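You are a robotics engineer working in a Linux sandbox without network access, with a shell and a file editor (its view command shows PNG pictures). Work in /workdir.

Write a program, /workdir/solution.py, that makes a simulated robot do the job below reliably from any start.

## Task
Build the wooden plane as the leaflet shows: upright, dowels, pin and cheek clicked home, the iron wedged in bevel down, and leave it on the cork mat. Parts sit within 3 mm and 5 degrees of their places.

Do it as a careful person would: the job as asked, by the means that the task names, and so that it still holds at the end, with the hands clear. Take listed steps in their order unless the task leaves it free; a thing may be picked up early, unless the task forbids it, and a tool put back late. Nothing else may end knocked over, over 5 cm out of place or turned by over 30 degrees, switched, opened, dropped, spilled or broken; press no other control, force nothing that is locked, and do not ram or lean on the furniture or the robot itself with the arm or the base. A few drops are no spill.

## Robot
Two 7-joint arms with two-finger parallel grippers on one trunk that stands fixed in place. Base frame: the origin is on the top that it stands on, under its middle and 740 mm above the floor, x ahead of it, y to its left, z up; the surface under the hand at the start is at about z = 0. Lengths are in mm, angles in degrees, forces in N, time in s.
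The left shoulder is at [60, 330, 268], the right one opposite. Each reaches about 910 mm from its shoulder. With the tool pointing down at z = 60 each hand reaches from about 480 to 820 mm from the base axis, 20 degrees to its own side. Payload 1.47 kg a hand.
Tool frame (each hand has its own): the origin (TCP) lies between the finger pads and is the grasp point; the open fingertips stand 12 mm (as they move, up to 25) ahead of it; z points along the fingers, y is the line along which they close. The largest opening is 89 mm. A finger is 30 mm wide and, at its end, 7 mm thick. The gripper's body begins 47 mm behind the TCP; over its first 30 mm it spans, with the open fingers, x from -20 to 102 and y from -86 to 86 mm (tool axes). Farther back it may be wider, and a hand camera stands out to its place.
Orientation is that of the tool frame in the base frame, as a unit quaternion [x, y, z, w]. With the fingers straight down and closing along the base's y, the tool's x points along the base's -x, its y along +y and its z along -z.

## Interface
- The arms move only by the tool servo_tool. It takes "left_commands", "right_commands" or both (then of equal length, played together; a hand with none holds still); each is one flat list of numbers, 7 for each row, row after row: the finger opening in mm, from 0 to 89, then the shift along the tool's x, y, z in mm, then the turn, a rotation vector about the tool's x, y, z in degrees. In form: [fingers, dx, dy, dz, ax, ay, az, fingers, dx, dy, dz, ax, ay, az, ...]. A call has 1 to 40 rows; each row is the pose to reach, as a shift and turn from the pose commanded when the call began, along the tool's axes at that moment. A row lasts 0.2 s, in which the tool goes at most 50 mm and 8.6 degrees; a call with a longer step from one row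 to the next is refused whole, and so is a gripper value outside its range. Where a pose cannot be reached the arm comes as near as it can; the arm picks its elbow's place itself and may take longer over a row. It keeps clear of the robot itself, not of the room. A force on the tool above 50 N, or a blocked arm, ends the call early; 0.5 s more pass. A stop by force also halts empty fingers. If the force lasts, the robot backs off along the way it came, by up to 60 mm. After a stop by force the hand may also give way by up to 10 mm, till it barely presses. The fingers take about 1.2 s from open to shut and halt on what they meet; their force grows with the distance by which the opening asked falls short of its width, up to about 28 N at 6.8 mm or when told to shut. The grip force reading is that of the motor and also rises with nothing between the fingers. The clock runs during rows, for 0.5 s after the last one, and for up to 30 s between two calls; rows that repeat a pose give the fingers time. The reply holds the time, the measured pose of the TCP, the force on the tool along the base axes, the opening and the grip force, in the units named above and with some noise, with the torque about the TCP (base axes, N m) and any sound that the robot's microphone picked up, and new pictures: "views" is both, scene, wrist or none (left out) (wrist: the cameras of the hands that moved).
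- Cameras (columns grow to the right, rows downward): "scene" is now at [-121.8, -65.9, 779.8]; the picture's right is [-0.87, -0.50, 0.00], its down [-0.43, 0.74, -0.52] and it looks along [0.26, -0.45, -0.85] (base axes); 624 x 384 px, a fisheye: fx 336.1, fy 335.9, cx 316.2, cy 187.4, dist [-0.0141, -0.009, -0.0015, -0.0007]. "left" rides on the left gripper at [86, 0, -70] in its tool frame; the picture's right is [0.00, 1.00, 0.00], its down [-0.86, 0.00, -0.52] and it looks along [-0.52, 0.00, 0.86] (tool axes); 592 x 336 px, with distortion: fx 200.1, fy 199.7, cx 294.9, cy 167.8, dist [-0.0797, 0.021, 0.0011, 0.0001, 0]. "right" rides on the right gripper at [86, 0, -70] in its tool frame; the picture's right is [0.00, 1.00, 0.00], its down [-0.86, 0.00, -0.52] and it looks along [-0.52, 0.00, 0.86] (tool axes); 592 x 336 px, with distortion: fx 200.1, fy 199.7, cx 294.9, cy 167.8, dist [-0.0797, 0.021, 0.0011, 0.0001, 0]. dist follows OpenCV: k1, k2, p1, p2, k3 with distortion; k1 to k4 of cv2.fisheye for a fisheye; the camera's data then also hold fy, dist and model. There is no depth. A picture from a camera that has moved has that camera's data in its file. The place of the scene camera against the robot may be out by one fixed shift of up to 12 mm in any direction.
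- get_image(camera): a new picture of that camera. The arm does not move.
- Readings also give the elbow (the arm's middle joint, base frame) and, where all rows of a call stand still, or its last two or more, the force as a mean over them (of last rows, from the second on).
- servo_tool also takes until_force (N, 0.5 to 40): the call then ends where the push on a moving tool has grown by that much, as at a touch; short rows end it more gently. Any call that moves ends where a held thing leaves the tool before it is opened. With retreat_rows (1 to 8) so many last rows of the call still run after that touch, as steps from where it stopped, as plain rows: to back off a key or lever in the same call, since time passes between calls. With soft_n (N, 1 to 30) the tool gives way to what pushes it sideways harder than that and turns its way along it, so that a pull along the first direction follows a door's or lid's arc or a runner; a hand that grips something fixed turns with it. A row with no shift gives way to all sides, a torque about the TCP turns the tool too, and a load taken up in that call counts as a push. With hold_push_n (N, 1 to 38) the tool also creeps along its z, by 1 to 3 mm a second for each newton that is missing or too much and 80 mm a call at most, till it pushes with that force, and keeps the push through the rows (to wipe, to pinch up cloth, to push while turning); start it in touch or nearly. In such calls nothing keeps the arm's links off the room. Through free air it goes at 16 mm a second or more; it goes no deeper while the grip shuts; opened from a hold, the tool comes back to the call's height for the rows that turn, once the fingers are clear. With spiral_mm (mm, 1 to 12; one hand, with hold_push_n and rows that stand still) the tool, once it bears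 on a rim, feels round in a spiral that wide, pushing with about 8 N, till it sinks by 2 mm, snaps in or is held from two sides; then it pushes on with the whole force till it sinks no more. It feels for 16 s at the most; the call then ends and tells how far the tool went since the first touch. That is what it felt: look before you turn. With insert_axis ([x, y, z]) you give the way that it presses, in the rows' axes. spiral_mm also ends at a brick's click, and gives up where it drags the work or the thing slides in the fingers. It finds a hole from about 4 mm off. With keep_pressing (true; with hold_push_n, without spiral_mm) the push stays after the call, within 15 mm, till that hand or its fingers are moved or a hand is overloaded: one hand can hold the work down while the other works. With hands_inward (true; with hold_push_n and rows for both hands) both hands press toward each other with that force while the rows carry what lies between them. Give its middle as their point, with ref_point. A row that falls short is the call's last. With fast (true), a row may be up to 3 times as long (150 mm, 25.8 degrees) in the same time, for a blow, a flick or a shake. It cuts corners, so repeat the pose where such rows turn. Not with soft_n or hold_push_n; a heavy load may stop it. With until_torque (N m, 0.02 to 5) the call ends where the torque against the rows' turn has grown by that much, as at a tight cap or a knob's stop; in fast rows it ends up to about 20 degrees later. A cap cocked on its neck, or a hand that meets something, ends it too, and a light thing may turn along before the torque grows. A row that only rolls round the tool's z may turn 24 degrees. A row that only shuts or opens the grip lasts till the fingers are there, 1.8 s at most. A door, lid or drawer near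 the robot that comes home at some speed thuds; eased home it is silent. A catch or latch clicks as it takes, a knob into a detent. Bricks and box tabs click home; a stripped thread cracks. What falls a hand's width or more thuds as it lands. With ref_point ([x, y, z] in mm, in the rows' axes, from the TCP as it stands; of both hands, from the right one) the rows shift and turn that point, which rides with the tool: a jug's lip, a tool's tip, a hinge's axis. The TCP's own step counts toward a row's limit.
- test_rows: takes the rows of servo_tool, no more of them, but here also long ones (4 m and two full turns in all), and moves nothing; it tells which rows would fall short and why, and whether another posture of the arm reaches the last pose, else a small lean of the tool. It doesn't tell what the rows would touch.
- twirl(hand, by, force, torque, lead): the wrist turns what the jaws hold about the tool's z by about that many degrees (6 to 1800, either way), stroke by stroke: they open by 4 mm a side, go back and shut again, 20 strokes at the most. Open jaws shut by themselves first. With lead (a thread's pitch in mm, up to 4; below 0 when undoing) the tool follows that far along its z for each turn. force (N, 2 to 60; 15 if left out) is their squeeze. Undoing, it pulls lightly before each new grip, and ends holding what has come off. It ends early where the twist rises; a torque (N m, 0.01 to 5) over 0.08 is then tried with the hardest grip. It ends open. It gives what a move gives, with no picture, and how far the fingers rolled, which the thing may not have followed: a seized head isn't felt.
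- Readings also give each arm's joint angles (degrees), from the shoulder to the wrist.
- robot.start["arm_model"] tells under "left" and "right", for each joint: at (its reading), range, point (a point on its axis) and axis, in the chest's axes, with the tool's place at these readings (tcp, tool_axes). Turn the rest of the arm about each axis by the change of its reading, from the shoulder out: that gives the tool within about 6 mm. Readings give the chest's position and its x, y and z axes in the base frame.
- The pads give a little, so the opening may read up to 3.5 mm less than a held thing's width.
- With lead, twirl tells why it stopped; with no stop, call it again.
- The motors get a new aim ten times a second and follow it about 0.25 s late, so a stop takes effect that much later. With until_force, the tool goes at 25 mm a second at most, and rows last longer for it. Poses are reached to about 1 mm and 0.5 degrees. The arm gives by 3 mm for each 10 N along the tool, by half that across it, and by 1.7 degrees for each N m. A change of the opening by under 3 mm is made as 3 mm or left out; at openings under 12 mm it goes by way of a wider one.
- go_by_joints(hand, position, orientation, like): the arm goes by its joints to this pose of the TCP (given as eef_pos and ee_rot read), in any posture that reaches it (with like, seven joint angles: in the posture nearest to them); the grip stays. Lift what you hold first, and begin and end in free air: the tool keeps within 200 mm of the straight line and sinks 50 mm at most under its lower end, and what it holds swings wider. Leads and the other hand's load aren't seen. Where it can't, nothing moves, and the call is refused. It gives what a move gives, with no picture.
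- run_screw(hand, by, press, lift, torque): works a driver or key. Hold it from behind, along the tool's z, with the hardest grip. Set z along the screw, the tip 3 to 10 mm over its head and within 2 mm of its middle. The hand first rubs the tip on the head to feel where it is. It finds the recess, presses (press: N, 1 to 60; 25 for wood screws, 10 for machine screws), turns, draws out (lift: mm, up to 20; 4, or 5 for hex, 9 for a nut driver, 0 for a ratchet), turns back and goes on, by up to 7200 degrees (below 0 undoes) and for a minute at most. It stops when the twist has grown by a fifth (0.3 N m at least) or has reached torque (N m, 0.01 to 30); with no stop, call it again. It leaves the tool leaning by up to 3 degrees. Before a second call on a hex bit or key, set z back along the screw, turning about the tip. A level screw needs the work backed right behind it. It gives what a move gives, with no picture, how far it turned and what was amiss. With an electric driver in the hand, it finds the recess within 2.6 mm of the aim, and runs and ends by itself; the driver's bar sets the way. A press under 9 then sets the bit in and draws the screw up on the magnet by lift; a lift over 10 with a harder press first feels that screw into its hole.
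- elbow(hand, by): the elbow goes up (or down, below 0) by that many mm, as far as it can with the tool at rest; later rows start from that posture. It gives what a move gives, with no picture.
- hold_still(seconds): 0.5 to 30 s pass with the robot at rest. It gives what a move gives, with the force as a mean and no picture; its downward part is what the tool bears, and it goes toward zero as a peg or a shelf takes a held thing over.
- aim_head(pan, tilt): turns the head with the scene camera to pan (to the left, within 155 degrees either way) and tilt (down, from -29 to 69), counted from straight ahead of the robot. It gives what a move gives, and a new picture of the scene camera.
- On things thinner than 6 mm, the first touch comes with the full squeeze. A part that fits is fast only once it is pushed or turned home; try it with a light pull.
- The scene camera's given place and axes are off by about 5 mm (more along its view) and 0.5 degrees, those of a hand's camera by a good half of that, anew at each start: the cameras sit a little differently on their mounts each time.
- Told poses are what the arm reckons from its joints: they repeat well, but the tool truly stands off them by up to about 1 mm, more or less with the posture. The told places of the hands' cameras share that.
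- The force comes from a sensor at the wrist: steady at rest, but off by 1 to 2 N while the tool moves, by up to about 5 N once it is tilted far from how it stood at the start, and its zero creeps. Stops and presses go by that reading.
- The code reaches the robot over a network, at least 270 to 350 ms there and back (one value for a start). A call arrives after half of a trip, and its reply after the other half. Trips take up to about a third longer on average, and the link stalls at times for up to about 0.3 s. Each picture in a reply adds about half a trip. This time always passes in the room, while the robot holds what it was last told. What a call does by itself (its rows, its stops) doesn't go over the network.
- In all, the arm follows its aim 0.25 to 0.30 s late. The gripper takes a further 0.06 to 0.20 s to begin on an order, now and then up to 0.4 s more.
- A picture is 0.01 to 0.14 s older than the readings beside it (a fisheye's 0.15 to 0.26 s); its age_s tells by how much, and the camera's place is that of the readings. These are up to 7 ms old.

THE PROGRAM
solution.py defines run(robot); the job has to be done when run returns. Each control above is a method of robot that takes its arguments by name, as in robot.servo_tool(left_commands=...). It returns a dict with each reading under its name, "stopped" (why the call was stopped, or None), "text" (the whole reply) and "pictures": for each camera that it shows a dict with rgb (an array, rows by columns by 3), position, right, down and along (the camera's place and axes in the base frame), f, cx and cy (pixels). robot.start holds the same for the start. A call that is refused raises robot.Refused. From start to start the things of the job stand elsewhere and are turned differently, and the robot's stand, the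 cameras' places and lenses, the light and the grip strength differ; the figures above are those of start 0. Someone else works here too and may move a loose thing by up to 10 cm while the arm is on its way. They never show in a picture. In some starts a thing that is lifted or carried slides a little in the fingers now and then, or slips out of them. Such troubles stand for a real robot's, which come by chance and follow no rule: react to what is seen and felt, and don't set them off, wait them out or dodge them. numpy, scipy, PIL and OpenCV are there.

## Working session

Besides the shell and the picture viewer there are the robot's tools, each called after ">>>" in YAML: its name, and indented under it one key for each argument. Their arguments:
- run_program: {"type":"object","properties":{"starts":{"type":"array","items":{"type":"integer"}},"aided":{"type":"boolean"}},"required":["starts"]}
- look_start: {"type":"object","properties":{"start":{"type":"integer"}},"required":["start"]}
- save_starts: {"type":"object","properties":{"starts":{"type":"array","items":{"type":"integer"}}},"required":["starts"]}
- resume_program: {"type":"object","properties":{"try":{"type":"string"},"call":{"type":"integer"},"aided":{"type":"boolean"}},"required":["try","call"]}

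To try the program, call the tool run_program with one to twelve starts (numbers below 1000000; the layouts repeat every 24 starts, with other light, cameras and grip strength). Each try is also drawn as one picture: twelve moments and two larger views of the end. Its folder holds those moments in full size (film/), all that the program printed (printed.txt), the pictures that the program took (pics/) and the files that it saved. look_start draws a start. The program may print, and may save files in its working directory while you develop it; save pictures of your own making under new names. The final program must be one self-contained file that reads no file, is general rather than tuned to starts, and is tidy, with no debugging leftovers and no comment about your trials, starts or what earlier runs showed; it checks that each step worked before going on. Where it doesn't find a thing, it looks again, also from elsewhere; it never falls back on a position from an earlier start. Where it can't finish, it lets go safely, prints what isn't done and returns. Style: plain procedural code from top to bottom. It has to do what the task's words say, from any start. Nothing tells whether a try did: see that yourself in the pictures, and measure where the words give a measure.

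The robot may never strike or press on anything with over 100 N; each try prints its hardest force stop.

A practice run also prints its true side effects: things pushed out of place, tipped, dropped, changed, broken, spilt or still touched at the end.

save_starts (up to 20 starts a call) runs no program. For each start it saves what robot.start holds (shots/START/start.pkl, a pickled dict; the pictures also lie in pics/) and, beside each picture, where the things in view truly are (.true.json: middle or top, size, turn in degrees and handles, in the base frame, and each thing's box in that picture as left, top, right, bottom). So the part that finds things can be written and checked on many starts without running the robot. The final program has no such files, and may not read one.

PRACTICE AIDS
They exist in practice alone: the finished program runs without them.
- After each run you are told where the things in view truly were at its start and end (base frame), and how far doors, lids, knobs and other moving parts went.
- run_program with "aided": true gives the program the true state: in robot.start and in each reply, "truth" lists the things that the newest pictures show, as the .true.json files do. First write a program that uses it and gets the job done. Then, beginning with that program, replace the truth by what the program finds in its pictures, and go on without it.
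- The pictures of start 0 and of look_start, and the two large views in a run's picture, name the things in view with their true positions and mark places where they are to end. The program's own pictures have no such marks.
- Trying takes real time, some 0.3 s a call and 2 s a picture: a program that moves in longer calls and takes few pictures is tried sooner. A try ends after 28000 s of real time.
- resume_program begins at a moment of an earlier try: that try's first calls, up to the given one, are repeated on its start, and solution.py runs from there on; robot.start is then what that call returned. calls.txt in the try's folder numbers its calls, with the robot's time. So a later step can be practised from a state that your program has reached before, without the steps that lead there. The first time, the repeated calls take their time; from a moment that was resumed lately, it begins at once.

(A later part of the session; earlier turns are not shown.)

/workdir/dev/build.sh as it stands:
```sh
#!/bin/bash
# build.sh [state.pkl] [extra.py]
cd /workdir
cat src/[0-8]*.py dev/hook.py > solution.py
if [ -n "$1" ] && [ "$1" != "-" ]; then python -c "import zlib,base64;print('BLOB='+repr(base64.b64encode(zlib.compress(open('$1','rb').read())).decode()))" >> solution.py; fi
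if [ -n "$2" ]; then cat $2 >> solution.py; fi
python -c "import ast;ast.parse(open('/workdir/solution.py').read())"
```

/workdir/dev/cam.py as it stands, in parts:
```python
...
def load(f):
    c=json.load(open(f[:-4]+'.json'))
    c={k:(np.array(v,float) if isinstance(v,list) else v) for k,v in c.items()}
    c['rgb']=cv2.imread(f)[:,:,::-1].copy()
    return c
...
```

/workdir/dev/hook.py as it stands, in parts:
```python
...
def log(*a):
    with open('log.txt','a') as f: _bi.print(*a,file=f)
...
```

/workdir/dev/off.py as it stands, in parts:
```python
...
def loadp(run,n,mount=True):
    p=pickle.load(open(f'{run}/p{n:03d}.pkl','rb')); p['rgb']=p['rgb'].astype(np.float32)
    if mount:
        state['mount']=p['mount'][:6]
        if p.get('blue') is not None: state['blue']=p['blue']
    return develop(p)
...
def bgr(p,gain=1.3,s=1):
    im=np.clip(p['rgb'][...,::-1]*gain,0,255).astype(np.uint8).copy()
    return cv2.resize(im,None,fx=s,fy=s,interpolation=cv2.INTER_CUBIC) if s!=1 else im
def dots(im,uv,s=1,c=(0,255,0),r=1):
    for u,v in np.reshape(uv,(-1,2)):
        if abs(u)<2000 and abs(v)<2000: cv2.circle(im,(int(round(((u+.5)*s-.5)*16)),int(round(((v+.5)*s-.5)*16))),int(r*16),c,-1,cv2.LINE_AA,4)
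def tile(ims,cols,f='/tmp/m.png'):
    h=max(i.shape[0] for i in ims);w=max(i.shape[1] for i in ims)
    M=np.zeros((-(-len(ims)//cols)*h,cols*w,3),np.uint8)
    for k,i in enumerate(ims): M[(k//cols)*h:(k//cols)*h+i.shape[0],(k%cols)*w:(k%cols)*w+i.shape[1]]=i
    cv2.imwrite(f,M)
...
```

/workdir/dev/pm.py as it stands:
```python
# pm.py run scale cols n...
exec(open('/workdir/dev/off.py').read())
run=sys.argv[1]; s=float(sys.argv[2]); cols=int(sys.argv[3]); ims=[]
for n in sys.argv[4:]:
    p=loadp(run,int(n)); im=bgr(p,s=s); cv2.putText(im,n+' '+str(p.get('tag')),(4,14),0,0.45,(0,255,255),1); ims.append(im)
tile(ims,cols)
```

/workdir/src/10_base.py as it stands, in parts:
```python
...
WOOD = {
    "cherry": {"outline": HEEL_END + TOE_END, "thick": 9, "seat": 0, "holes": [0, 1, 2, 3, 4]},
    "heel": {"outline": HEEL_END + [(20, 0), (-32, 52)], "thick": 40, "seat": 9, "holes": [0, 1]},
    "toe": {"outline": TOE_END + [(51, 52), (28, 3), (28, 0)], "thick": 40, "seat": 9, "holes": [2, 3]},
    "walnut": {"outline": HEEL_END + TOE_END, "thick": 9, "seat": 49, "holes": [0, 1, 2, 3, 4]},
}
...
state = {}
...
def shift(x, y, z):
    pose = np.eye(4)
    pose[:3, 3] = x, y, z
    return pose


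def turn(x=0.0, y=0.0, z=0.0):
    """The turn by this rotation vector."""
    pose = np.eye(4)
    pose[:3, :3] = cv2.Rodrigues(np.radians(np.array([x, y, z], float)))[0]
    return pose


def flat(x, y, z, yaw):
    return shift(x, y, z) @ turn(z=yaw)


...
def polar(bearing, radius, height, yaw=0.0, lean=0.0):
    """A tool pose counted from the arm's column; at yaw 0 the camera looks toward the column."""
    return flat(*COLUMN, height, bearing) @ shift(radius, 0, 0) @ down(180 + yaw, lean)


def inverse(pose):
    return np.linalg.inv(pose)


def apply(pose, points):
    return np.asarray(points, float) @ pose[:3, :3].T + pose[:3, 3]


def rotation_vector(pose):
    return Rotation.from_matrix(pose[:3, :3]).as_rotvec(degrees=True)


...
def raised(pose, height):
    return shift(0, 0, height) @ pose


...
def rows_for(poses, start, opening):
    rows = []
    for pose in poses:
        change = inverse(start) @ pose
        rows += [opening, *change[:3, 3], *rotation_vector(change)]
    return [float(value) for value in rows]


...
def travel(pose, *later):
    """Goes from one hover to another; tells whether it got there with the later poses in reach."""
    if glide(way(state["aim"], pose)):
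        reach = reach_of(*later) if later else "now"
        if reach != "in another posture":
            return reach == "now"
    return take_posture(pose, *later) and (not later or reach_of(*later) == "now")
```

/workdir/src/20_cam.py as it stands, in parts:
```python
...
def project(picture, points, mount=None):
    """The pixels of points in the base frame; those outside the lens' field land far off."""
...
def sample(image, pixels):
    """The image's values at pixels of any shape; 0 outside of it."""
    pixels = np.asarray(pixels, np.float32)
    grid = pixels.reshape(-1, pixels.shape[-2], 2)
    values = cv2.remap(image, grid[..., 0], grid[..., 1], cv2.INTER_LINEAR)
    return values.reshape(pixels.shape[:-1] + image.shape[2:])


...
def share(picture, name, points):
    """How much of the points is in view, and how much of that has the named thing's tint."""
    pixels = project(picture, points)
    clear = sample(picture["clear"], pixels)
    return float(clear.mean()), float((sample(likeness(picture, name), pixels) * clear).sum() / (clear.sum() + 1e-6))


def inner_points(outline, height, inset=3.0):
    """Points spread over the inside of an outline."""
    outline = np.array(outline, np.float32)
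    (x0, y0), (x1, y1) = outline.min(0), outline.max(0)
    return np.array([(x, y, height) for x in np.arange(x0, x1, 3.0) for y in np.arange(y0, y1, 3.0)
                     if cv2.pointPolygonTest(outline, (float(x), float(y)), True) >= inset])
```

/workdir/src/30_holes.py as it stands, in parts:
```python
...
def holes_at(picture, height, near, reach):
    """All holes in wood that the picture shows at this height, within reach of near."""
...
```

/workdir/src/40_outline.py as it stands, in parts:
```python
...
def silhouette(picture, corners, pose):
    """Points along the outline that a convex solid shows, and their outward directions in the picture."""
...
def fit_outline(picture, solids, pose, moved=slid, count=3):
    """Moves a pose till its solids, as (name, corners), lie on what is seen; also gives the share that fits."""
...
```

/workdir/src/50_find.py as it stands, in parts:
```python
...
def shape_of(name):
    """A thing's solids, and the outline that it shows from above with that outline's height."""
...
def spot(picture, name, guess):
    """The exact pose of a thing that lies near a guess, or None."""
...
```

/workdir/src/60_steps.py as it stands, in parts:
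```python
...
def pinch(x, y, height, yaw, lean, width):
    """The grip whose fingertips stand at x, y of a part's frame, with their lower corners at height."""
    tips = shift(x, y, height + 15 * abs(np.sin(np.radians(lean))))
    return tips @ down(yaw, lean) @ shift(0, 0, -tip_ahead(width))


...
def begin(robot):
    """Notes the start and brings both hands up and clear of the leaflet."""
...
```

```bash
cd /workdir && awk '/STEP 5/{f=1} /STEP 6/{f=0} f' runs/027_start1/log.txt | grep -vE 'move<feed' | cut -c1-170 | head -36; grep -E 'look .*(fit_rod<|grasp<|fit_wood<|fit_blade<)' runs/027_start1/log.txt | tr '\n' ';'
```

```text
==== STEP 5 click in the fourth dowel
   costs [0.]
103 travel<hover_over<locate  t214 [257.8, -259.4, 137.4] F [0.1, -0.2, -0.4] w 88.3 q 52 -44 -20 166 -27 69 -37  
   look 26 locate<fit_rod
   spot body [ 234.02 -329.27    4.  ] -90.80 share 0.82
   hole misses [-0.13 -0.57 -0.27 -0.78]
   found body [ 233.81 -329.94    4.  ] -90.80 ERR [-0.19 -1.3 ] 0.2
   costs [0.08 0.63]
106 travel<hover_over<locate  t219 [275.0, -32.0, 138.1] F [0.1, -0.3, -0.5] w 88.3 q 68 -2 -9 134 -10 61 -28  
   look 27 locate<fit_rod
   spot block [279.34 -99.77   0.  ] -86.53 share 0.97
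   found block [279.34 -99.77   0.  ] -86.53 ERR [-0.66 -0.77] -0.5
109 move<grasp<fit_rod  t222 [277.0, -32.5, 117.8] F [0.0, 0.0, -0.3] w 23.9 q 67 0 -9 135 -10 57 -28  
110 feel<grasp<fit_rod {'until_force': 8} t227 [277.1, -32.0, 63.6] F [0.2, 0.1, -0.2] w 23.9 q 67 6 -9 138 -10 48 -27  
111 set_fingers<grasp<fit_rod  t229 [277.2, -31.9, 63.7] F [0.2, -0.1, -0.2] w 8.1 q 67 6 -9 138 -10 48 -27  
   look 28 grasp<fit_rod
113 move<fit_rod<<lambda>  t232 [276.9, -32.3, 136.2] F [0.5, -0.1, -0.3] w 8.1 q 66 -2 -7 134 -9 61 -28  
114 travel<fit_rod<<lambda>  t236 [259.7, -258.3, 137.6] F [0.1, 0.2, -0.4] w 8.1 q 52 -44 -20 166 -28 69 -37  
   look 29 fit_rod<<lambda>
   WATCH plane dowel [260.0, -257.0, 109.0] rel [  0.3   1.3 -28.6] yaw -90 tilt 0 z [82.0, 137.0]
118 feel<feed<fit_rod {'until_force': 5} t244 [259.5, -258.2, 67.0] F [0.0, -0.1, -0.2] w 8.1 q 50 -31 -24 171 -33 50 -33 TOUCH 
   feed [0. 0. 0.] depth 1.7
120 feel<feed<fit_rod {'until_force': 5} t247 [261.1, -258.0, 68.6] F [0.1, -0.4, 0.2] w 8.1 q 50 -30 -24 171 -33 50 -34 TOUCH 
   feed [1.7 0.  0. ] depth 0.1
122 feel<feed<fit_rod {'until_force': 5} t251 [260.6, -256.7, 68.6] F [-0.4, -0.3, 0.6] w 8.1 q 51 -30 -24 171 -33 50 -34 TOUCH 
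   feed [0.85 1.47 0.  ] depth 0.1
124 feel<feed<fit_rod {'until_force': 5} t255 [258.5, -256.6, 68.4] F [-0.6, -0.4, 0.5] w 8.1 q 51 -31 -24 171 -32 50 -33 TOUCH 
   feed [-0.85  1.47  0.  ] depth 0.3
126 feel<feed<fit_rod {'until_force': 5} t258 [257.8, -258.4, 68.4] F [-0.2, 0.0, 0.3] w 8.1 q 50 -31 -23 171 -33 50 -34 TOUCH 
   feed [-1.7  0.   0. ] depth 0.3
128 feel<feed<fit_rod {'until_force': 5} t262 [258.4, -260.1, 68.7] F [-0.2, -0.5, 0.5] w 8.1 q 50 -31 -24 172 -33 50 -34 TOUCH 
   feed [-0.85 -1.47  0.  ] depth 0.0
130 feel<feed<fit_rod {'until_force': 5} t266 [260.6, -259.9, 68.4] F [-0.5, -0.1, 0.8] w 8.1 q 50 -31 -24 171 -33 50 -34 TOUCH 
   feed [ 0.85 -1.47  0.  ] depth 0.3
132 feel<feed<fit_rod {'until_force': 5} t270 [262.6, -258.8, 68.3] F [0.0, -0.2, 0.4] w 8.1 q 50 -30 -24 171 -33 50 -34 TOUCH 
   feed [3.4 0.  0. ] depth 0.4
   look 12 grasp<bring;   look 16 grasp<fit_rod;   look 17 fit_rod<<lambda>;   look 20 grasp<fit_rod;   look 21 fit_rod<<lambda>;   look 24 grasp<fit_rod;   look 25 fit_rod<<lambda>;   look 28 grasp<fit_rod;   look 29 fit_rod<<lambda>;   look 32 grasp<fit_rod;   look 33 fit_rod<<lambda>;   look 36 grasp<fit_rod;   look 37 fit_rod<<lambda>;   look 40 grasp<fit_rod;   look 41 fit_rod<<lambda>;   look 45 grasp<fit_wood;   look 46 fit_wood<<lambda>;   look 50 grasp<fit_wood;   look 51 fit_wood<<lambda>;   look 55 grasp<fit_wood;   look 56 fit_wood<<lambda>;   look 60 grasp<bring;   look 64 grasp<fit_blade;   look 65 fit_blade<<lambda>;   look 66 fit_blade<<lambda>;   look 69 grasp<fit_blade;   look 70 fit_blade<<lambda>;   look 71 fit_blade<<lambda>;
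```

```bash
cd /workdir && python dev/pm.py runs/027_start1 1 3 28 29 37 45 46 51 55 56 64 65 69 70
```

```text
(no output)
```

View /tmp/m.png

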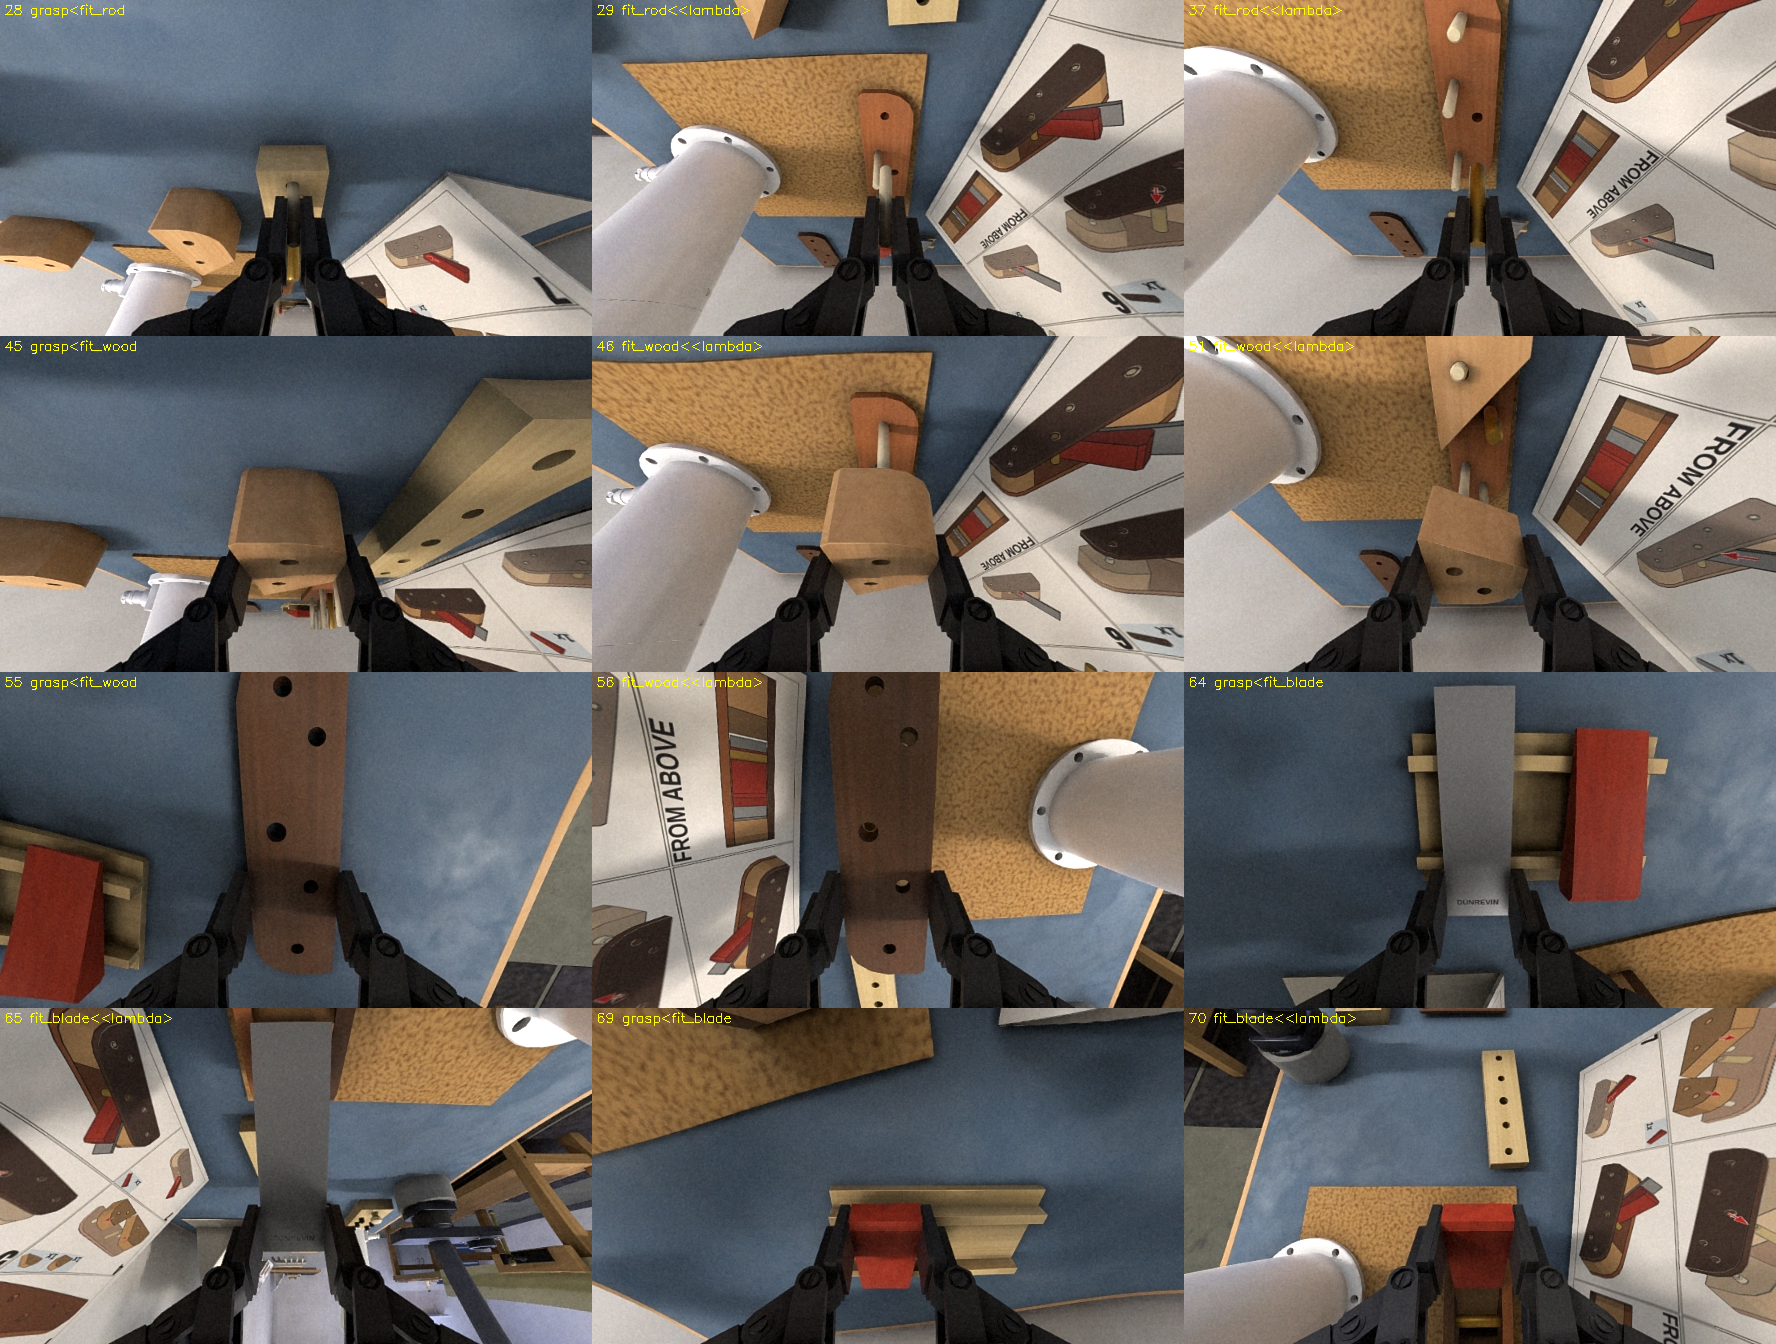

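```bash
cd /workdir && awk '/STEP 9/{f=1} f' runs/027_start0/log.txt | grep -E 'look.*locate<fit' | tr '\n' ';'; python dev/pm.py runs/027_start0 1 2 46 47 53 54
```

```text
   look 44 locate<fit_wood;   look 45 locate<fit_wood;   look 46 locate<fit_wood;   look 52 locate<fit_wood;   look 53 locate<fit_wood;   look 54 locate<fit_wood;   look 60 locate<fit_wood;
```

View /tmp/m.png

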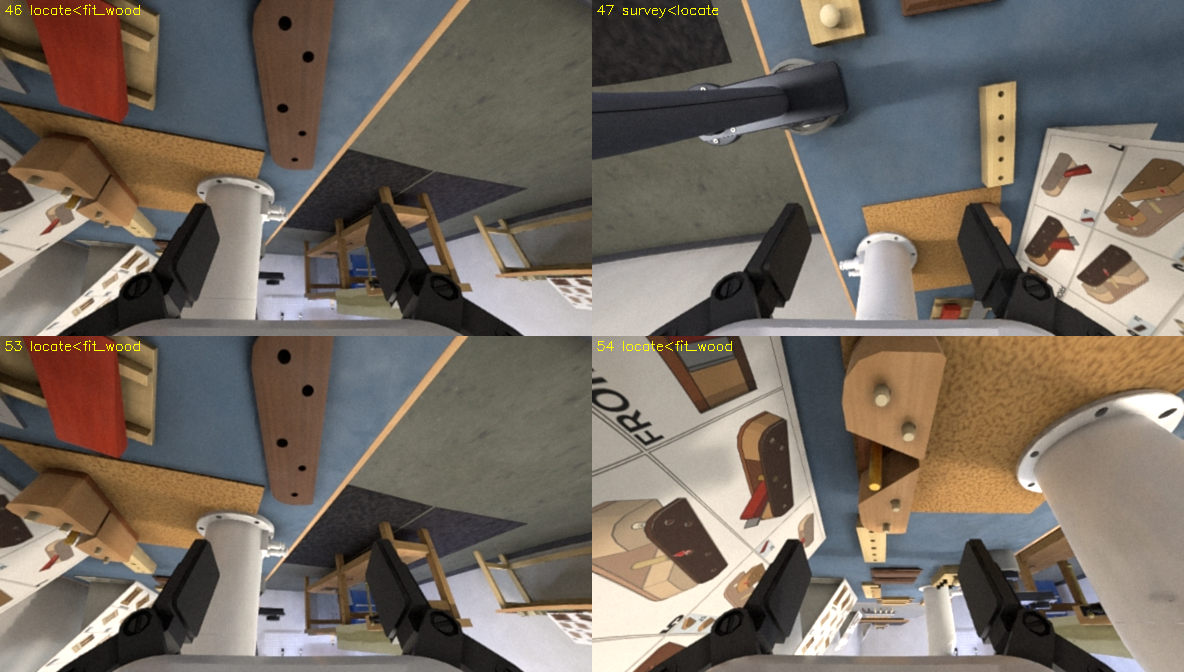

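```bash
cd /workdir && cat > /tmp/a.py <<'EOF'
exec(open('/workdir/dev/off.py').read())
for n in (45,46):
    p=loadp('runs/027_start0',n)
    pose=flat(-2.5,-534.5,0,-72.2)
    face=apply(pose,inner_points(WOOD['walnut']['outline'],9))
    px=project(p,face); t=sample(p['tint'],px); c=sample(p['clear'],px)>0.9
    print(n,np.percentile(t[c],[10,50,90],axis=0).T,share(p,'walnut',face),len(holes_at(p,9,apply(pose,[0,26,0]),130)),sample(p['rgb'],px)[c].mean(0))
EOF
python /tmp/a.py
```

```text
45 [[0.45 0.47 0.5 ]
 [0.38 0.41 0.45]] (1.0, 0.9386885762214661) 5 [77.46 54.56 39.57]
46 [[0.41 0.43 0.46]
 [0.31 0.34 0.39]] (0.9808223843574524, 0.4672483205795288) 5 [75.38 55.47 43.52]
```

```bash
cd /workdir && cat > /tmp/a.py <<'EOF'
exec(open('/workdir/dev/off.py').read())
import re,os
for run in sorted(glob.glob('runs/027_start*')):
    N=len(glob.glob(run+'/p*.pkl'))
    for n in range(1,N):
        q=pickle.load(open(f'{run}/p{n:03d}.pkl','rb'))
        if q['tag'] not in('grasp<fit_wood','grasp<fit_blade'): continue
        name={7:'heel',8:'toe',9:'walnut',11:'iron',12:'wedge'}[q['step']]
        out=[]
        for k in (n,n+1):
            p=loadp(run,k)
            corners=p['load']
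            def moved(v): return shift(v[0],0,v[1])@turn(y=v[2])
            pose,sh=fit_outline(p,[(name,corners)],p['tool'],moved)
            d=inverse(p['tool'])@pose
            out.append(np.r_[d[0,3],d[2,3],rotation_vector(d)[1],sh])
        print(run[-7:],n,name,out[0],out[1],'diff',(out[1]-out[0])[:3])
EOF
python /tmp/a.py
```

```text
_start0 37 heel [ 0.78 -6.08  4.05  0.51] [-1.52  3.29 -1.86  0.61] diff [-2.3   9.37 -5.91]
_start0 42 toe [-0.81  0.68 -0.21  0.91] [-0.4   0.09  0.2   0.87] diff [ 0.41 -0.58  0.41]
_start1 45 heel [-1.43  1.68 -1.78  0.68] [-1.05  0.63 -0.59  0.76] diff [ 0.38 -1.05  1.19]
_start1 50 toe [-1.02 -2.01  2.57  0.83] [-0.34 -0.65  0.59  0.91] diff [ 0.68  1.36 -1.97]
_start1 55 walnut [-1.24  0.33  0.27  0.82] [ 1.05 -0.27 -0.36  0.83] diff [ 2.28 -0.6  -0.63]
_start1 64 iron [-0.63 -0.31  1.08  0.96] [-1.14 -0.08  1.46  0.89] diff [-0.52  0.23  0.39]
_start1 69 wedge [ 0.91 -3.64  2.16  0.95] [ 3.59 -6.1   3.18  0.78] diff [ 2.68 -2.46  1.01]
start12 37 heel [-0.67  0.85 -0.9   0.41] [ 0.02 -2.43  1.3   0.74] diff [ 0.69 -3.28  2.2 ]
start12 43 toe [-0.81 -1.03  1.05  0.92] [-1.3   1.43 -1.33  0.82] diff [-0.49  2.46 -2.38]
start12 49 walnut [0.28 0.2  0.49 0.43] [ 0.35 -0.18  0.72  0.43] diff [ 0.07 -0.38  0.22]
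start12 58 iron [-2.63  0.85  0.38  0.67] [ 2.59 -0.86  3.74  0.32] diff [ 5.22 -1.71  3.36]
start12 63 wedge [-4.16  3.49 -0.67  0.73] [-3.86  4.61 -1.15  0.81] diff [ 0.3   1.12 -0.48]
_start3 37 heel [-2.08  1.42 -0.9   0.53] [ 0.26 -0.17 -0.08  0.58] diff [ 2.34 -1.59  0.82]
_start3 42 heel [-2.53  1.91 -1.13  0.51] [ 0.27 -0.56  0.08  0.57] diff [ 2.8  -2.47  1.2 ]
_start3 47 toe [-0.67 -0.05 -0.74  0.98] [-0.17  1.59  1.06  0.87] diff [0.5  1.63 1.8 ]
```

```bash
cd /workdir && for s in 3 4; do echo ---- $s; grep -E 'STEP|feed \[|WATCH|seat|left the' runs/027_start$s/log.txt | awk '/feed \[/{n++; d=d" "$NF; next} {if(n){print "   feeds",d; n=0; d=""} print}' | cut -c1-250; done;  awk '/STEP 6/{f=1} /STEP 7/{f=0} f' runs/027_start1/log.txt | grep -E 'feed \[|found' | awk '{printf "%s;", $0}' | sed 's/   feed//g; s/depth//g'; awk '/STEP 7/{f=1} /STEP 8/{f=0} f' runs/027_start3/log.txt | grep -E 'found'
```

```text
---- 3
==== STEP 0 look around
==== STEP 1 lay out the cherry cheek
==== STEP 2 click in the first dowel
   WATCH plane dowel [263.0, -408.0, 110.0] rel [  0.3   0.5 -27.2] yaw -90 tilt 0 z [82.0, 137.0]
   feeds  5.0
==== STEP 3 click in the second dowel
   WATCH plane dowel [248.0, -387.0, 109.0] rel [  0.6   0.3 -28.8] yaw -90 tilt 0 z [82.0, 137.0]
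   feeds  4.3
==== STEP 4 click in the third dowel
   WATCH plane dowel [251.0, -307.0, 109.0] rel [  0.6   1.1 -28. ] yaw -90 tilt 0 z [82.0, 137.0]
   feeds  4.2
==== STEP 5 click in the fourth dowel
   WATCH plane dowel [259.0, -259.0, 110.0] rel [  0.7   1.8 -27.7] yaw -90 tilt 0 z [82.0, 138.0]
   feeds  4.7
==== STEP 6 click in the pin
   WATCH brass cross pin [271.0, -334.0, 109.0] rel [  0.6   3.3 -27.7] yaw -90 tilt 0 z [82.0, 137.0]
   feeds  0.1 0.0 0.3 0.3 0.0 4.9
==== STEP 7 fit the heel block
   WATCH heel block [265.0, -291.0, 100.0] rel [ -0.1 -22.1 -26. ] yaw -90 tilt 0 z [79.0, 120.0]
   feeds  0.2 -0.1 0.0 -0.4 -0.2 0.0 -0.2 -0.2 -0.1 -0.2 -0.1 0.0 0.0 -0.3 0.0 0.0 0.0 -0.2
   WATCH heel block [260.0, -289.0, 100.0] rel [ -0.1 -19.9 -26.2] yaw -90 tilt 0 z [80.0, 120.0]
   feeds  3.7
   seat -0.1
==== STEP 8 fit the toe block
   WATCH toe block [262.0, -387.0, 98.0] rel [  0.3  -1.4 -28.9] yaw -90 tilt 3 z [77.0, 120.0]
   feeds  -2.9 -2.9 -2.9 -2.9 4.6
   seat 2.2
    STEPS[k][1](); dump('%02d'%k)
---- 4
==== STEP 0 look around
==== STEP 1 lay out the cherry cheek
==== STEP 2 click in the first dowel
   WATCH plane dowel [264.0, -409.0, 110.0] rel [  0.4   0.1 -26.7] yaw -64 tilt 0 z [82.0, 137.0]
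   feeds  4.7
==== STEP 3 click in the second dowel
   WATCH plane dowel [248.0, -388.0, 109.0] rel [  0.2   0.7 -27.2] yaw -90 tilt 0 z [81.0, 136.0]
   feeds  4.6
==== STEP 4 click in the third dowel
93 travel<fit_rod<<lambda>  t198 [251.1, -310.0, 136.0] F [0.3, 0.4, 0.7] w 0.0 q 37 -54 -17 171 -28 71 -49 stopped in row 13 : the held thing left the tool; the commanded pose is now the measured one 
   WATCH 
    STEPS[k][1](); dump('%02d'%k)
   found body [ 236.16 -326.46    4.  ] -91.34 ERR [-0.85 -0.07] -0.3;   found block [ 280.93 -103.21    0.  ] -87.28 ERR [-0.07 -3.21] -0.3; [0. 0. 0.]  -0.1; [1.7 0.  0. ]  -0.1; [0.85 1.47 0.  ]  0.1; [-0.85  1.47  0.  ]  -0.1; [-1.7  0.   0. ]  0.1; [-0.85 -1.47  0.  ]  0.0; [ 0.85 -1.47  0.  ]  1.1; [3.4 0.  0. ]  0.1; [2.86 1.84 0.  ]  0.0; [1.41 3.09 0.  ]  0.1; [-0.48  3.37  0.  ]  0.0; [-2.23  2.57  0.  ]  -0.1; [-3.26  0.96  0.  ]  -0.1; [-3.26 -0.96  0.  ]  0.0; [-2.23 -2.57  0.  ]  -0.1; [-0.48 -3.37  0.  ]  0.1; [ 1.41 -3.09  0.  ]  0.0; [ 2.86 -1.84  0.  ]  0.1;   found body [ 237.2  -324.85    4.  ] -91.20 ERR [-0.81 -0.39] -0.2;   found block [ 280.63 -100.74    0.  ] -87.29 ERR [-0.37 -0.74] -0.3; [0. 0. 0.]  4.6;   found heel [ 118.84 -124.2     0.  ] -96.73 ERR [ 0.06 -1.01] 0.3
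   found body [ 240.05 -329.44    4.  ] -89.67 ERR [ 6.05 -2.29] 0.3
   found heel [ 118.96 -124.27    0.  ] -96.74 ERR [ 0.18 -1.08] 0.3
   found heel [ 118.25 -127.25    0.  ] -96.71 ERR [-0.54 -1.05] 0.3
   found body [ 234.95 -326.56    4.  ] -89.86 ERR [-0.05 -0.5 ] 0.1
   found heel [ 118.37 -127.2     0.  ] -96.71 ERR [-0.43 -1.  ] 0.3
```

```bash
cd /workdir && grep -h -B3 'found body' runs/027_*/log.txt | grep -E 'spot|found' | paste - - | awk '{print $(NF-0)}' >/dev/null; for s in 0 1 3 4 12; do grep -E 'look|spot|found (body|block|upright|iron|wedge)' runs/027_start$s/log.txt | awk -v s=$s '/look/{n=$2} /spot/{sh=$NF} /found/{i=index($0,"ERR"); printf "%s:%s %s sh %s %s\n", s,n,$2,sh,substr($0,i+4)}'; done | python -c "
import sys,re,collections
D=collections.defaultdict(list)
for l in sys.stdin:
    v=re.findall(r'-?\d+\.?\d*',l.split('sh',1)[1]); 
    if len(v)>=4: D[l.split()[1]].append('%s %s(%s,%s,%s)'%(l.split()[0],v[0],*['%.1f'%float(x) for x in v[1:4]]))
for k,v in D.items(): print(k,' '.join(v))
"
```

```text
body 0:14 0.95(-0.1,-0.0,-0.2) 0:18 0.85(-0.2,0.2,0.1) 0:22 0.81(0.2,-0.6,0.6) 0:26 0.85(-0.1,-0.1,0.4) 0:30 0.88(-0.5,0.2,-0.2) 0:35 0.76(-0.7,0.4,-0.1) 0:40 0.74(0.7,-0.9,-0.4) 1:14 0.90(0.0,-0.2,-0.7) 1:18 0.85(-0.4,-0.7,-0.5) 1:22 0.87(-0.5,-0.6,-0.5) 1:26 0.82(-0.2,-1.3,0.2) 1:30 0.79(-0.6,-0.6,-0.0) 1:34 0.88(-0.8,-0.1,-0.3) 1:38 0.87(-0.8,-0.4,-0.2) 1:43 0.70(-0.9,0.1,-0.1) 1:48 0.73(0.7,-0.7,-0.8) 1:53 0.70(-0.8,-1.7,-0.1) 1:57 0.85(-1.0,-0.6,-0.5) 3:14 0.85(-0.5,-0.1,0.2) 3:18 0.85(0.2,-0.2,0.2) 3:22 0.80(-0.7,-1.0,-0.6) 3:26 0.78(-0.2,-0.8,0.1) 3:30 0.85(-0.1,-0.3,0.2) 3:35 0.65(6.0,-2.3,0.3) 3:40 0.72(-0.1,-0.5,0.1) 3:45 0.67(0.0,-0.6,-0.1) 4:14 0.87(0.1,0.4,-0.5) 4:18 0.84(0.2,0.3,-0.7) 4:22 0.81(-0.4,0.2,-0.6) 4:26 0.80(-0.3,0.3,-0.7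) 4:28 0.76(-0.4,0.2,-0.7) 4:30 0.82(-0.3,0.1,-0.6) 12:14 0.82(-0.7,0.2,-0.6) 12:18 0.83(0.1,0.5,-0.6) 12:22 0.75(-0.8,0.7,-0.4) 12:26 0.80(-0.5,0.4,-0.2) 12:30 0.80(-0.6,0.4,-0.6) 12:35 0.70(-0.5,1.3,-0.4) 12:41 0.65(-0.6,0.0,-0.4) 12:47 0.60(-0.7,-0.4,-0.3) 12:51 0.68(0.6,-0.1,-0.3)
block 0:15 0.96(0.3,-0.0,-0.2) 0:19 0.98(0.3,-0.3,-0.2) 0:23 0.93(-0.1,-1.4,0.2) 0:27 0.94(-0.3,-0.6,-0.1) 0:31 0.81(0.2,-2.5,-0.0) 1:15 0.96(0.3,-0.3,-0.1) 1:19 0.99(0.2,-0.2,-0.0) 1:23 0.94(-0.5,-0.6,0.2) 1:27 0.97(-0.7,-0.8,-0.5) 1:31 0.96(-0.2,-1.8,-0.5) 1:35 0.80(-0.1,-3.2,-0.3) 1:39 0.89(-0.4,-0.7,-0.3) 3:15 0.97(0.4,0.2,0.0) 3:19 1.00(-0.2,0.1,-0.2) 3:23 0.94(-0.3,-1.0,-0.4) 3:27 0.97(-0.7,-1.4,-0.3) 3:31 0.90(-0.8,-2.8,-0.2) 4:15 0.97(-0.2,0.5,-0.6) 4:19 0.99(0.5,0.2,-0.8) 4:23 0.99(0.6,0.3,-1.0) 4:27 0.99(0.6,0.4,-1.0) 4:29 0.99(0.7,0.5,-1.1) 4:31 1.00(0.5,0.2,-1.0) 12:15 0.97(0.7,0.6,-0.1) 12:19 0.98(0.4,1.5,-0.2) 12:23 0.99(-0.1,0.4,-0.1) 12:27 0.99(-0.2,-0.3,-0.1) 12:31 1.00(0.2,-0.2,-0.1)
upright 1:59 0.51(-1.0,-0.7,-0.2) 1:61 0.59(-0.7,-1.1,-0.1) 1:62 0.59(-0.7,-1.1,-0.0) 1:67 0.50(-0.9,-2.1,-0.1) 12:53 0.56(0.0,1.9,-0.2) 12:55 0.52(-0.1,-1.4,-0.5) 12:56 0.59(-0.1,-1.7,-0.5) 12:61 0.46(-0.1,-1.0,-0.7)
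iron 1:63 1.00(-0.8,-0.7,0.0) 12:57 0.99(0.2,-1.8,0.1)
wedge 1:68 0.98(-0.9,-2.0,0.1) 12:62 0.98(-0.9,-0.6,0.2)
```

```bash
cd /workdir && cat > /tmp/a.py <<'EOF'
exec(open('/workdir/dev/off.py').read())
ims=[]
for run,n,name in (('runs/027_start3',35,'body'),('runs/027_start1',35,'block'),('runs/027_start3',31,'block'),('runs/027_start1',67,'upright')):
    p=loadp(run,n); state['built']=p['built']; state['at']=p['known']; state['blocks on']=True
    pose=spot(p,name,p['known'][name])
    im=bgr(p,s=1.5)
    for nm,c in shape_of(name)[0]:
        pts,_=silhouette(p,c,pose); dots(im,project(p,apply(pose,pts)),1.5)
    ims.append(im)
    print(p['known'][name][:3,3])
tile(ims,2)
EOF
python /tmp/a.py
```

```text
   spot body [ 234.18 -327.68    4.  ] -89.67 share 0.65
[ 235.86 -330.38    4.  ]
   spot block [ 280.93 -103.21    0.  ] -87.28 share 0.80
[ 280.76 -100.84    0.  ]
   spot block [312.21 -79.8    0.  ] -104.17 share 0.90
[312.33 -78.35   0.  ]
   spot upright [ 247.58 -332.03    4.  ] -90.10 share 0.50
[ 247.84 -331.11    4.  ]
```

View /tmp/m.png

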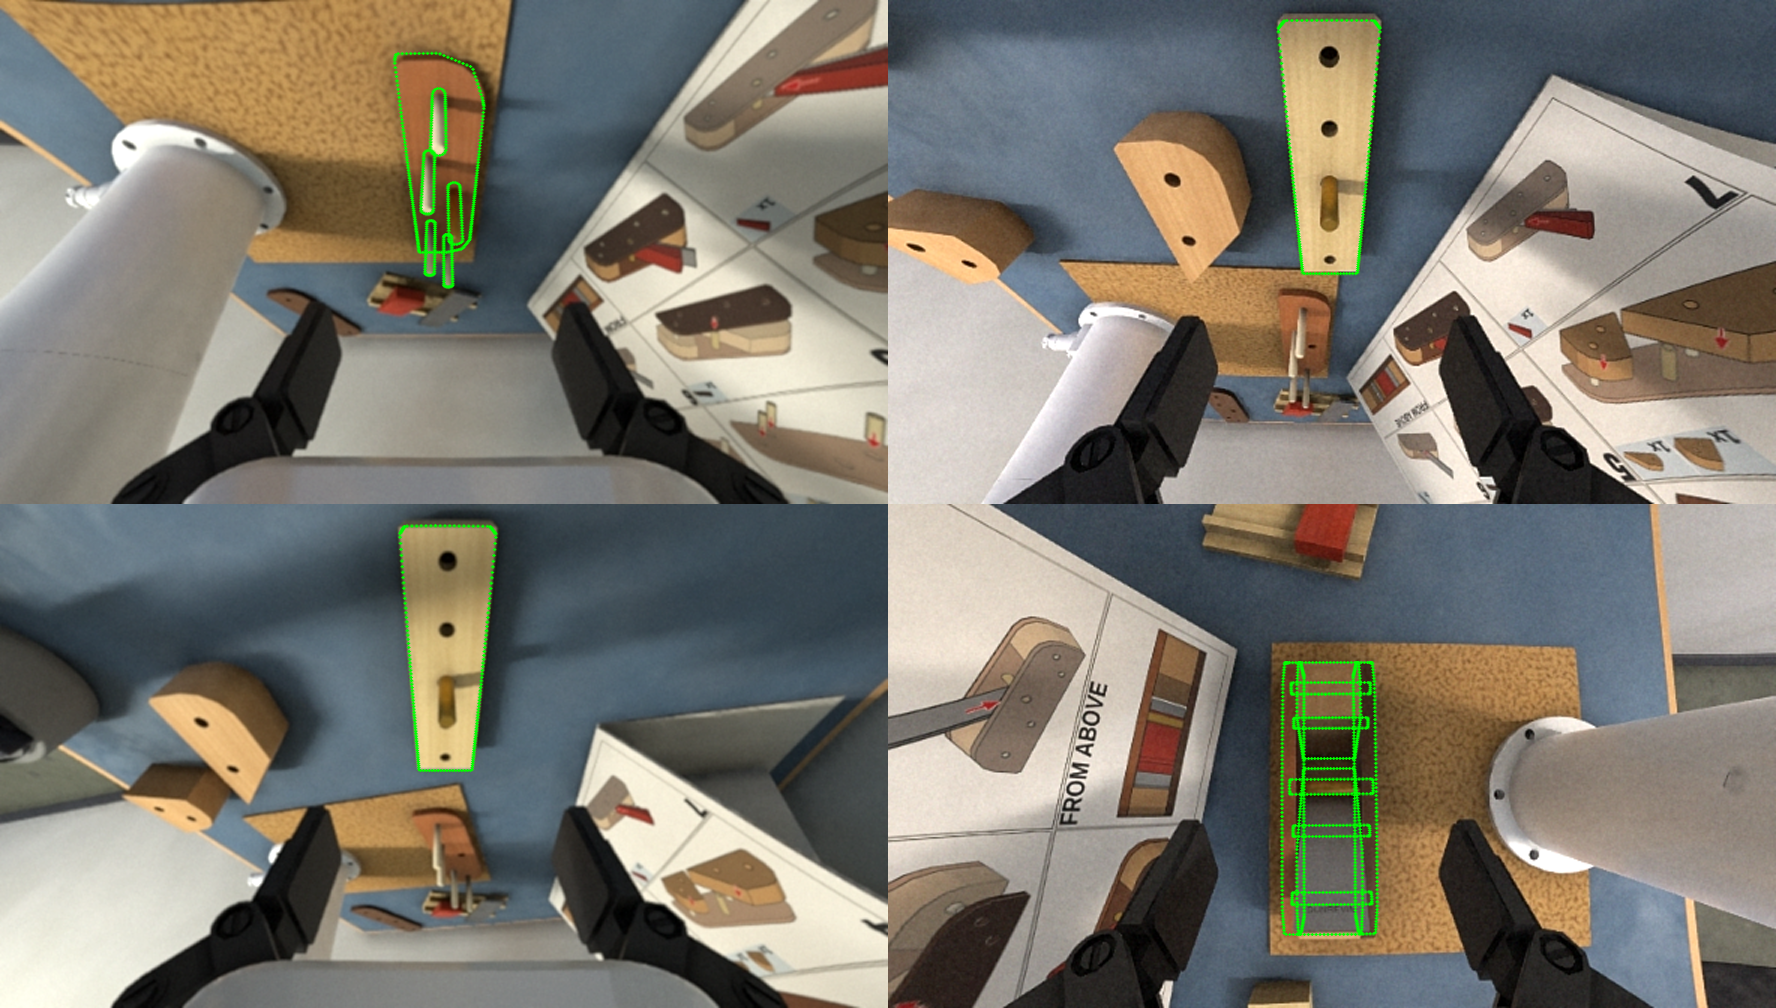

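```bash
cd /workdir && cat > /tmp/x.py <<'EOF'
def run(robot):
    begin(robot)
    travel(polar(0,210,200,0,-10))
    for X,yw in ((168,-98),(168,-82),(155,-90)):
        c=flat(X,-338,4,yw)@shift(0,-26,0)
        for skew in (0,10,20):
            out=[]
            for side,yaw in ((1,0),(-1,180)):
                for x in (50,60,70):
                    for lean in (-25,-35,-45,-55):
                        g=c@pinch(side*x,26,1.5,yaw+side*skew,lean,52)
                        t=robot.test_rows(right_commands=rows_for([raised(g,70),g],state['aim'],68))['text']
                        out.append('ok' if 'fall short' not in t else '--' if 'no clear posture' in t else 'ot')
                    out.append('|')
            log(X,yw,skew,' '.join(out))
EOF
dev/build.sh - /tmp/x.py
```

```text
(no output)
```

>>> resume_program:
  try: "027_start9"
  call: 1

```text
start 9: the program ran to its end; ended at 81 s after 219 calls; force stops 0; side effects: none; picture: runs/028_start9/film.png
truly, at the start (base frame, mm): cork mat top [165.0, -330.0, 4.0], turned -90.0 degrees; cherry plane cheek middle [168.0, -338.0, 9.0], turned -98.0 degrees; heel block middle [171.0, -124.0, 20.0], turned -88.0 degrees; toe block middle [45.0, -143.0, 20.0], turned -98.0 degrees; thick plane iron middle [234.0, -553.0, 18.0], turned -94.0 degrees; plane wedge middle [164.0, -548.0, 21.0], turned -94.0 degrees; plane dowel middle [303.0, -40.0, 36.0], turned -105.0 degrees; plane dowel middle [294.0, -73.0, 36.0], turned -105.0 degrees; plane dowel middle [277.0, -139.0, 36.0], turned -105.0 degrees; plane dowel middle [268.0, -172.0, 36.0], turned -105.0 degrees; brass cross pin middle [285.0, -106.0, 36.0], turned -105.0 degrees; walnut plane cheek middle [24.0, -581.0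, 5.0], turned -75.0 degrees; dowel block middle [285.0, -106.0, 12.0], turned -105.0 degrees; ribbed rest middle [199.0, -550.0, 8.0], turned -94.0 degrees; wooden plane leaflet middle [464.0, -370.0, 133.0], turned -96.0 degrees; raised panel middle [225.0, 108.0, 9.0], turned -90.0 degrees
truly, at the end (base frame, mm): cork mat top [165.0, -330.0, 4.0], turned -90.0 degrees; cherry plane cheek middle [168.0, -338.0, 9.0], turned -98.0 degrees; heel block middle [171.0, -124.0, 20.0], turned -88.0 degrees; toe block middle [45.0, -143.0, 20.0], turned -98.0 degrees; thick plane iron middle [234.0, -553.0, 18.0], turned -94.0 degrees; plane wedge middle [164.0, -548.0, 21.0], turned -94.0 degrees; plane dowel middle [303.0, -40.0, 36.0], turned -105.0 degrees; plane dowel middle [294.0, -73.0, 36.0], turned -105.0 degrees; plane dowel middle [277.0, -139.0, 36.0], turned -105.0 degrees; plane dowel middle [268.0, -172.0, 36.0], turned -105.0 degrees; brass cross pin middle [285.0, -106.0, 36.0], turned -105.0 degrees; walnut plane cheek middle [24.0, -581.0, 5.0], turned -75.0 degrees; wooden plane leaflet middle [464.0, -370.0, 133.0], turned -96.0 degrees; dowel block middle [285.0, -106.0, 12.0], turned -105.0 degrees; ribbed rest middle [199.0, -550.0, 8.0], turned -94.0 degrees; panelled door leaflet middle [479.0, 420.0, 133.0], turned -90.0 degrees
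```

```bash
cd /workdir && grep -E '^1[0-9][0-9] -' runs/028_start9/log.txt
```

```text
168 -98 0 -- -- -- -- | -- -- -- ot | ot ot ot ot | -- -- -- ok | ot ok ok ok | ok ok ok ok |
168 -98 10 -- -- -- ot | ot ot ok ok | ot ok ok ok | ot ok ok ok | ok ok ok ok | ok ok ok ok |
168 -98 20 ot ok ok ok | ot ok ok ok | ok ok ok ok | ok ok ok ok | ok ok ok ok | ok ok ok ok |
168 -82 0 ok ok ok ok | ok ok ok ok | ok ok ok ok | -- -- -- -- | -- -- -- -- | -- -- -- -- |
168 -82 10 ok ok ok ok | ok ok ok ok | ok ok ok ok | -- -- -- -- | -- -- -- -- | -- -- -- ok |
168 -82 20 ok ok ok ok | ok ok ok ok | ok ok ok ok | -- -- -- -- | -- -- -- ok | ot ok ok ok |
155 -90 0 -- -- -- -- | ot ot ot ot | ot ot ok ok | -- -- -- -- | -- -- -- -- | -- -- -- -- |
155 -90 10 -- ot ok ok | ot ok ok ok | ot ok ok ok | -- -- -- -- | -- -- -- -- | ot ot ok ok |
155 -90 20 -- ok ok ok | -- ok ok ok | ot ok ok ok | -- -- -- -- | -- ok ok ok | -- ok ok ok |
```

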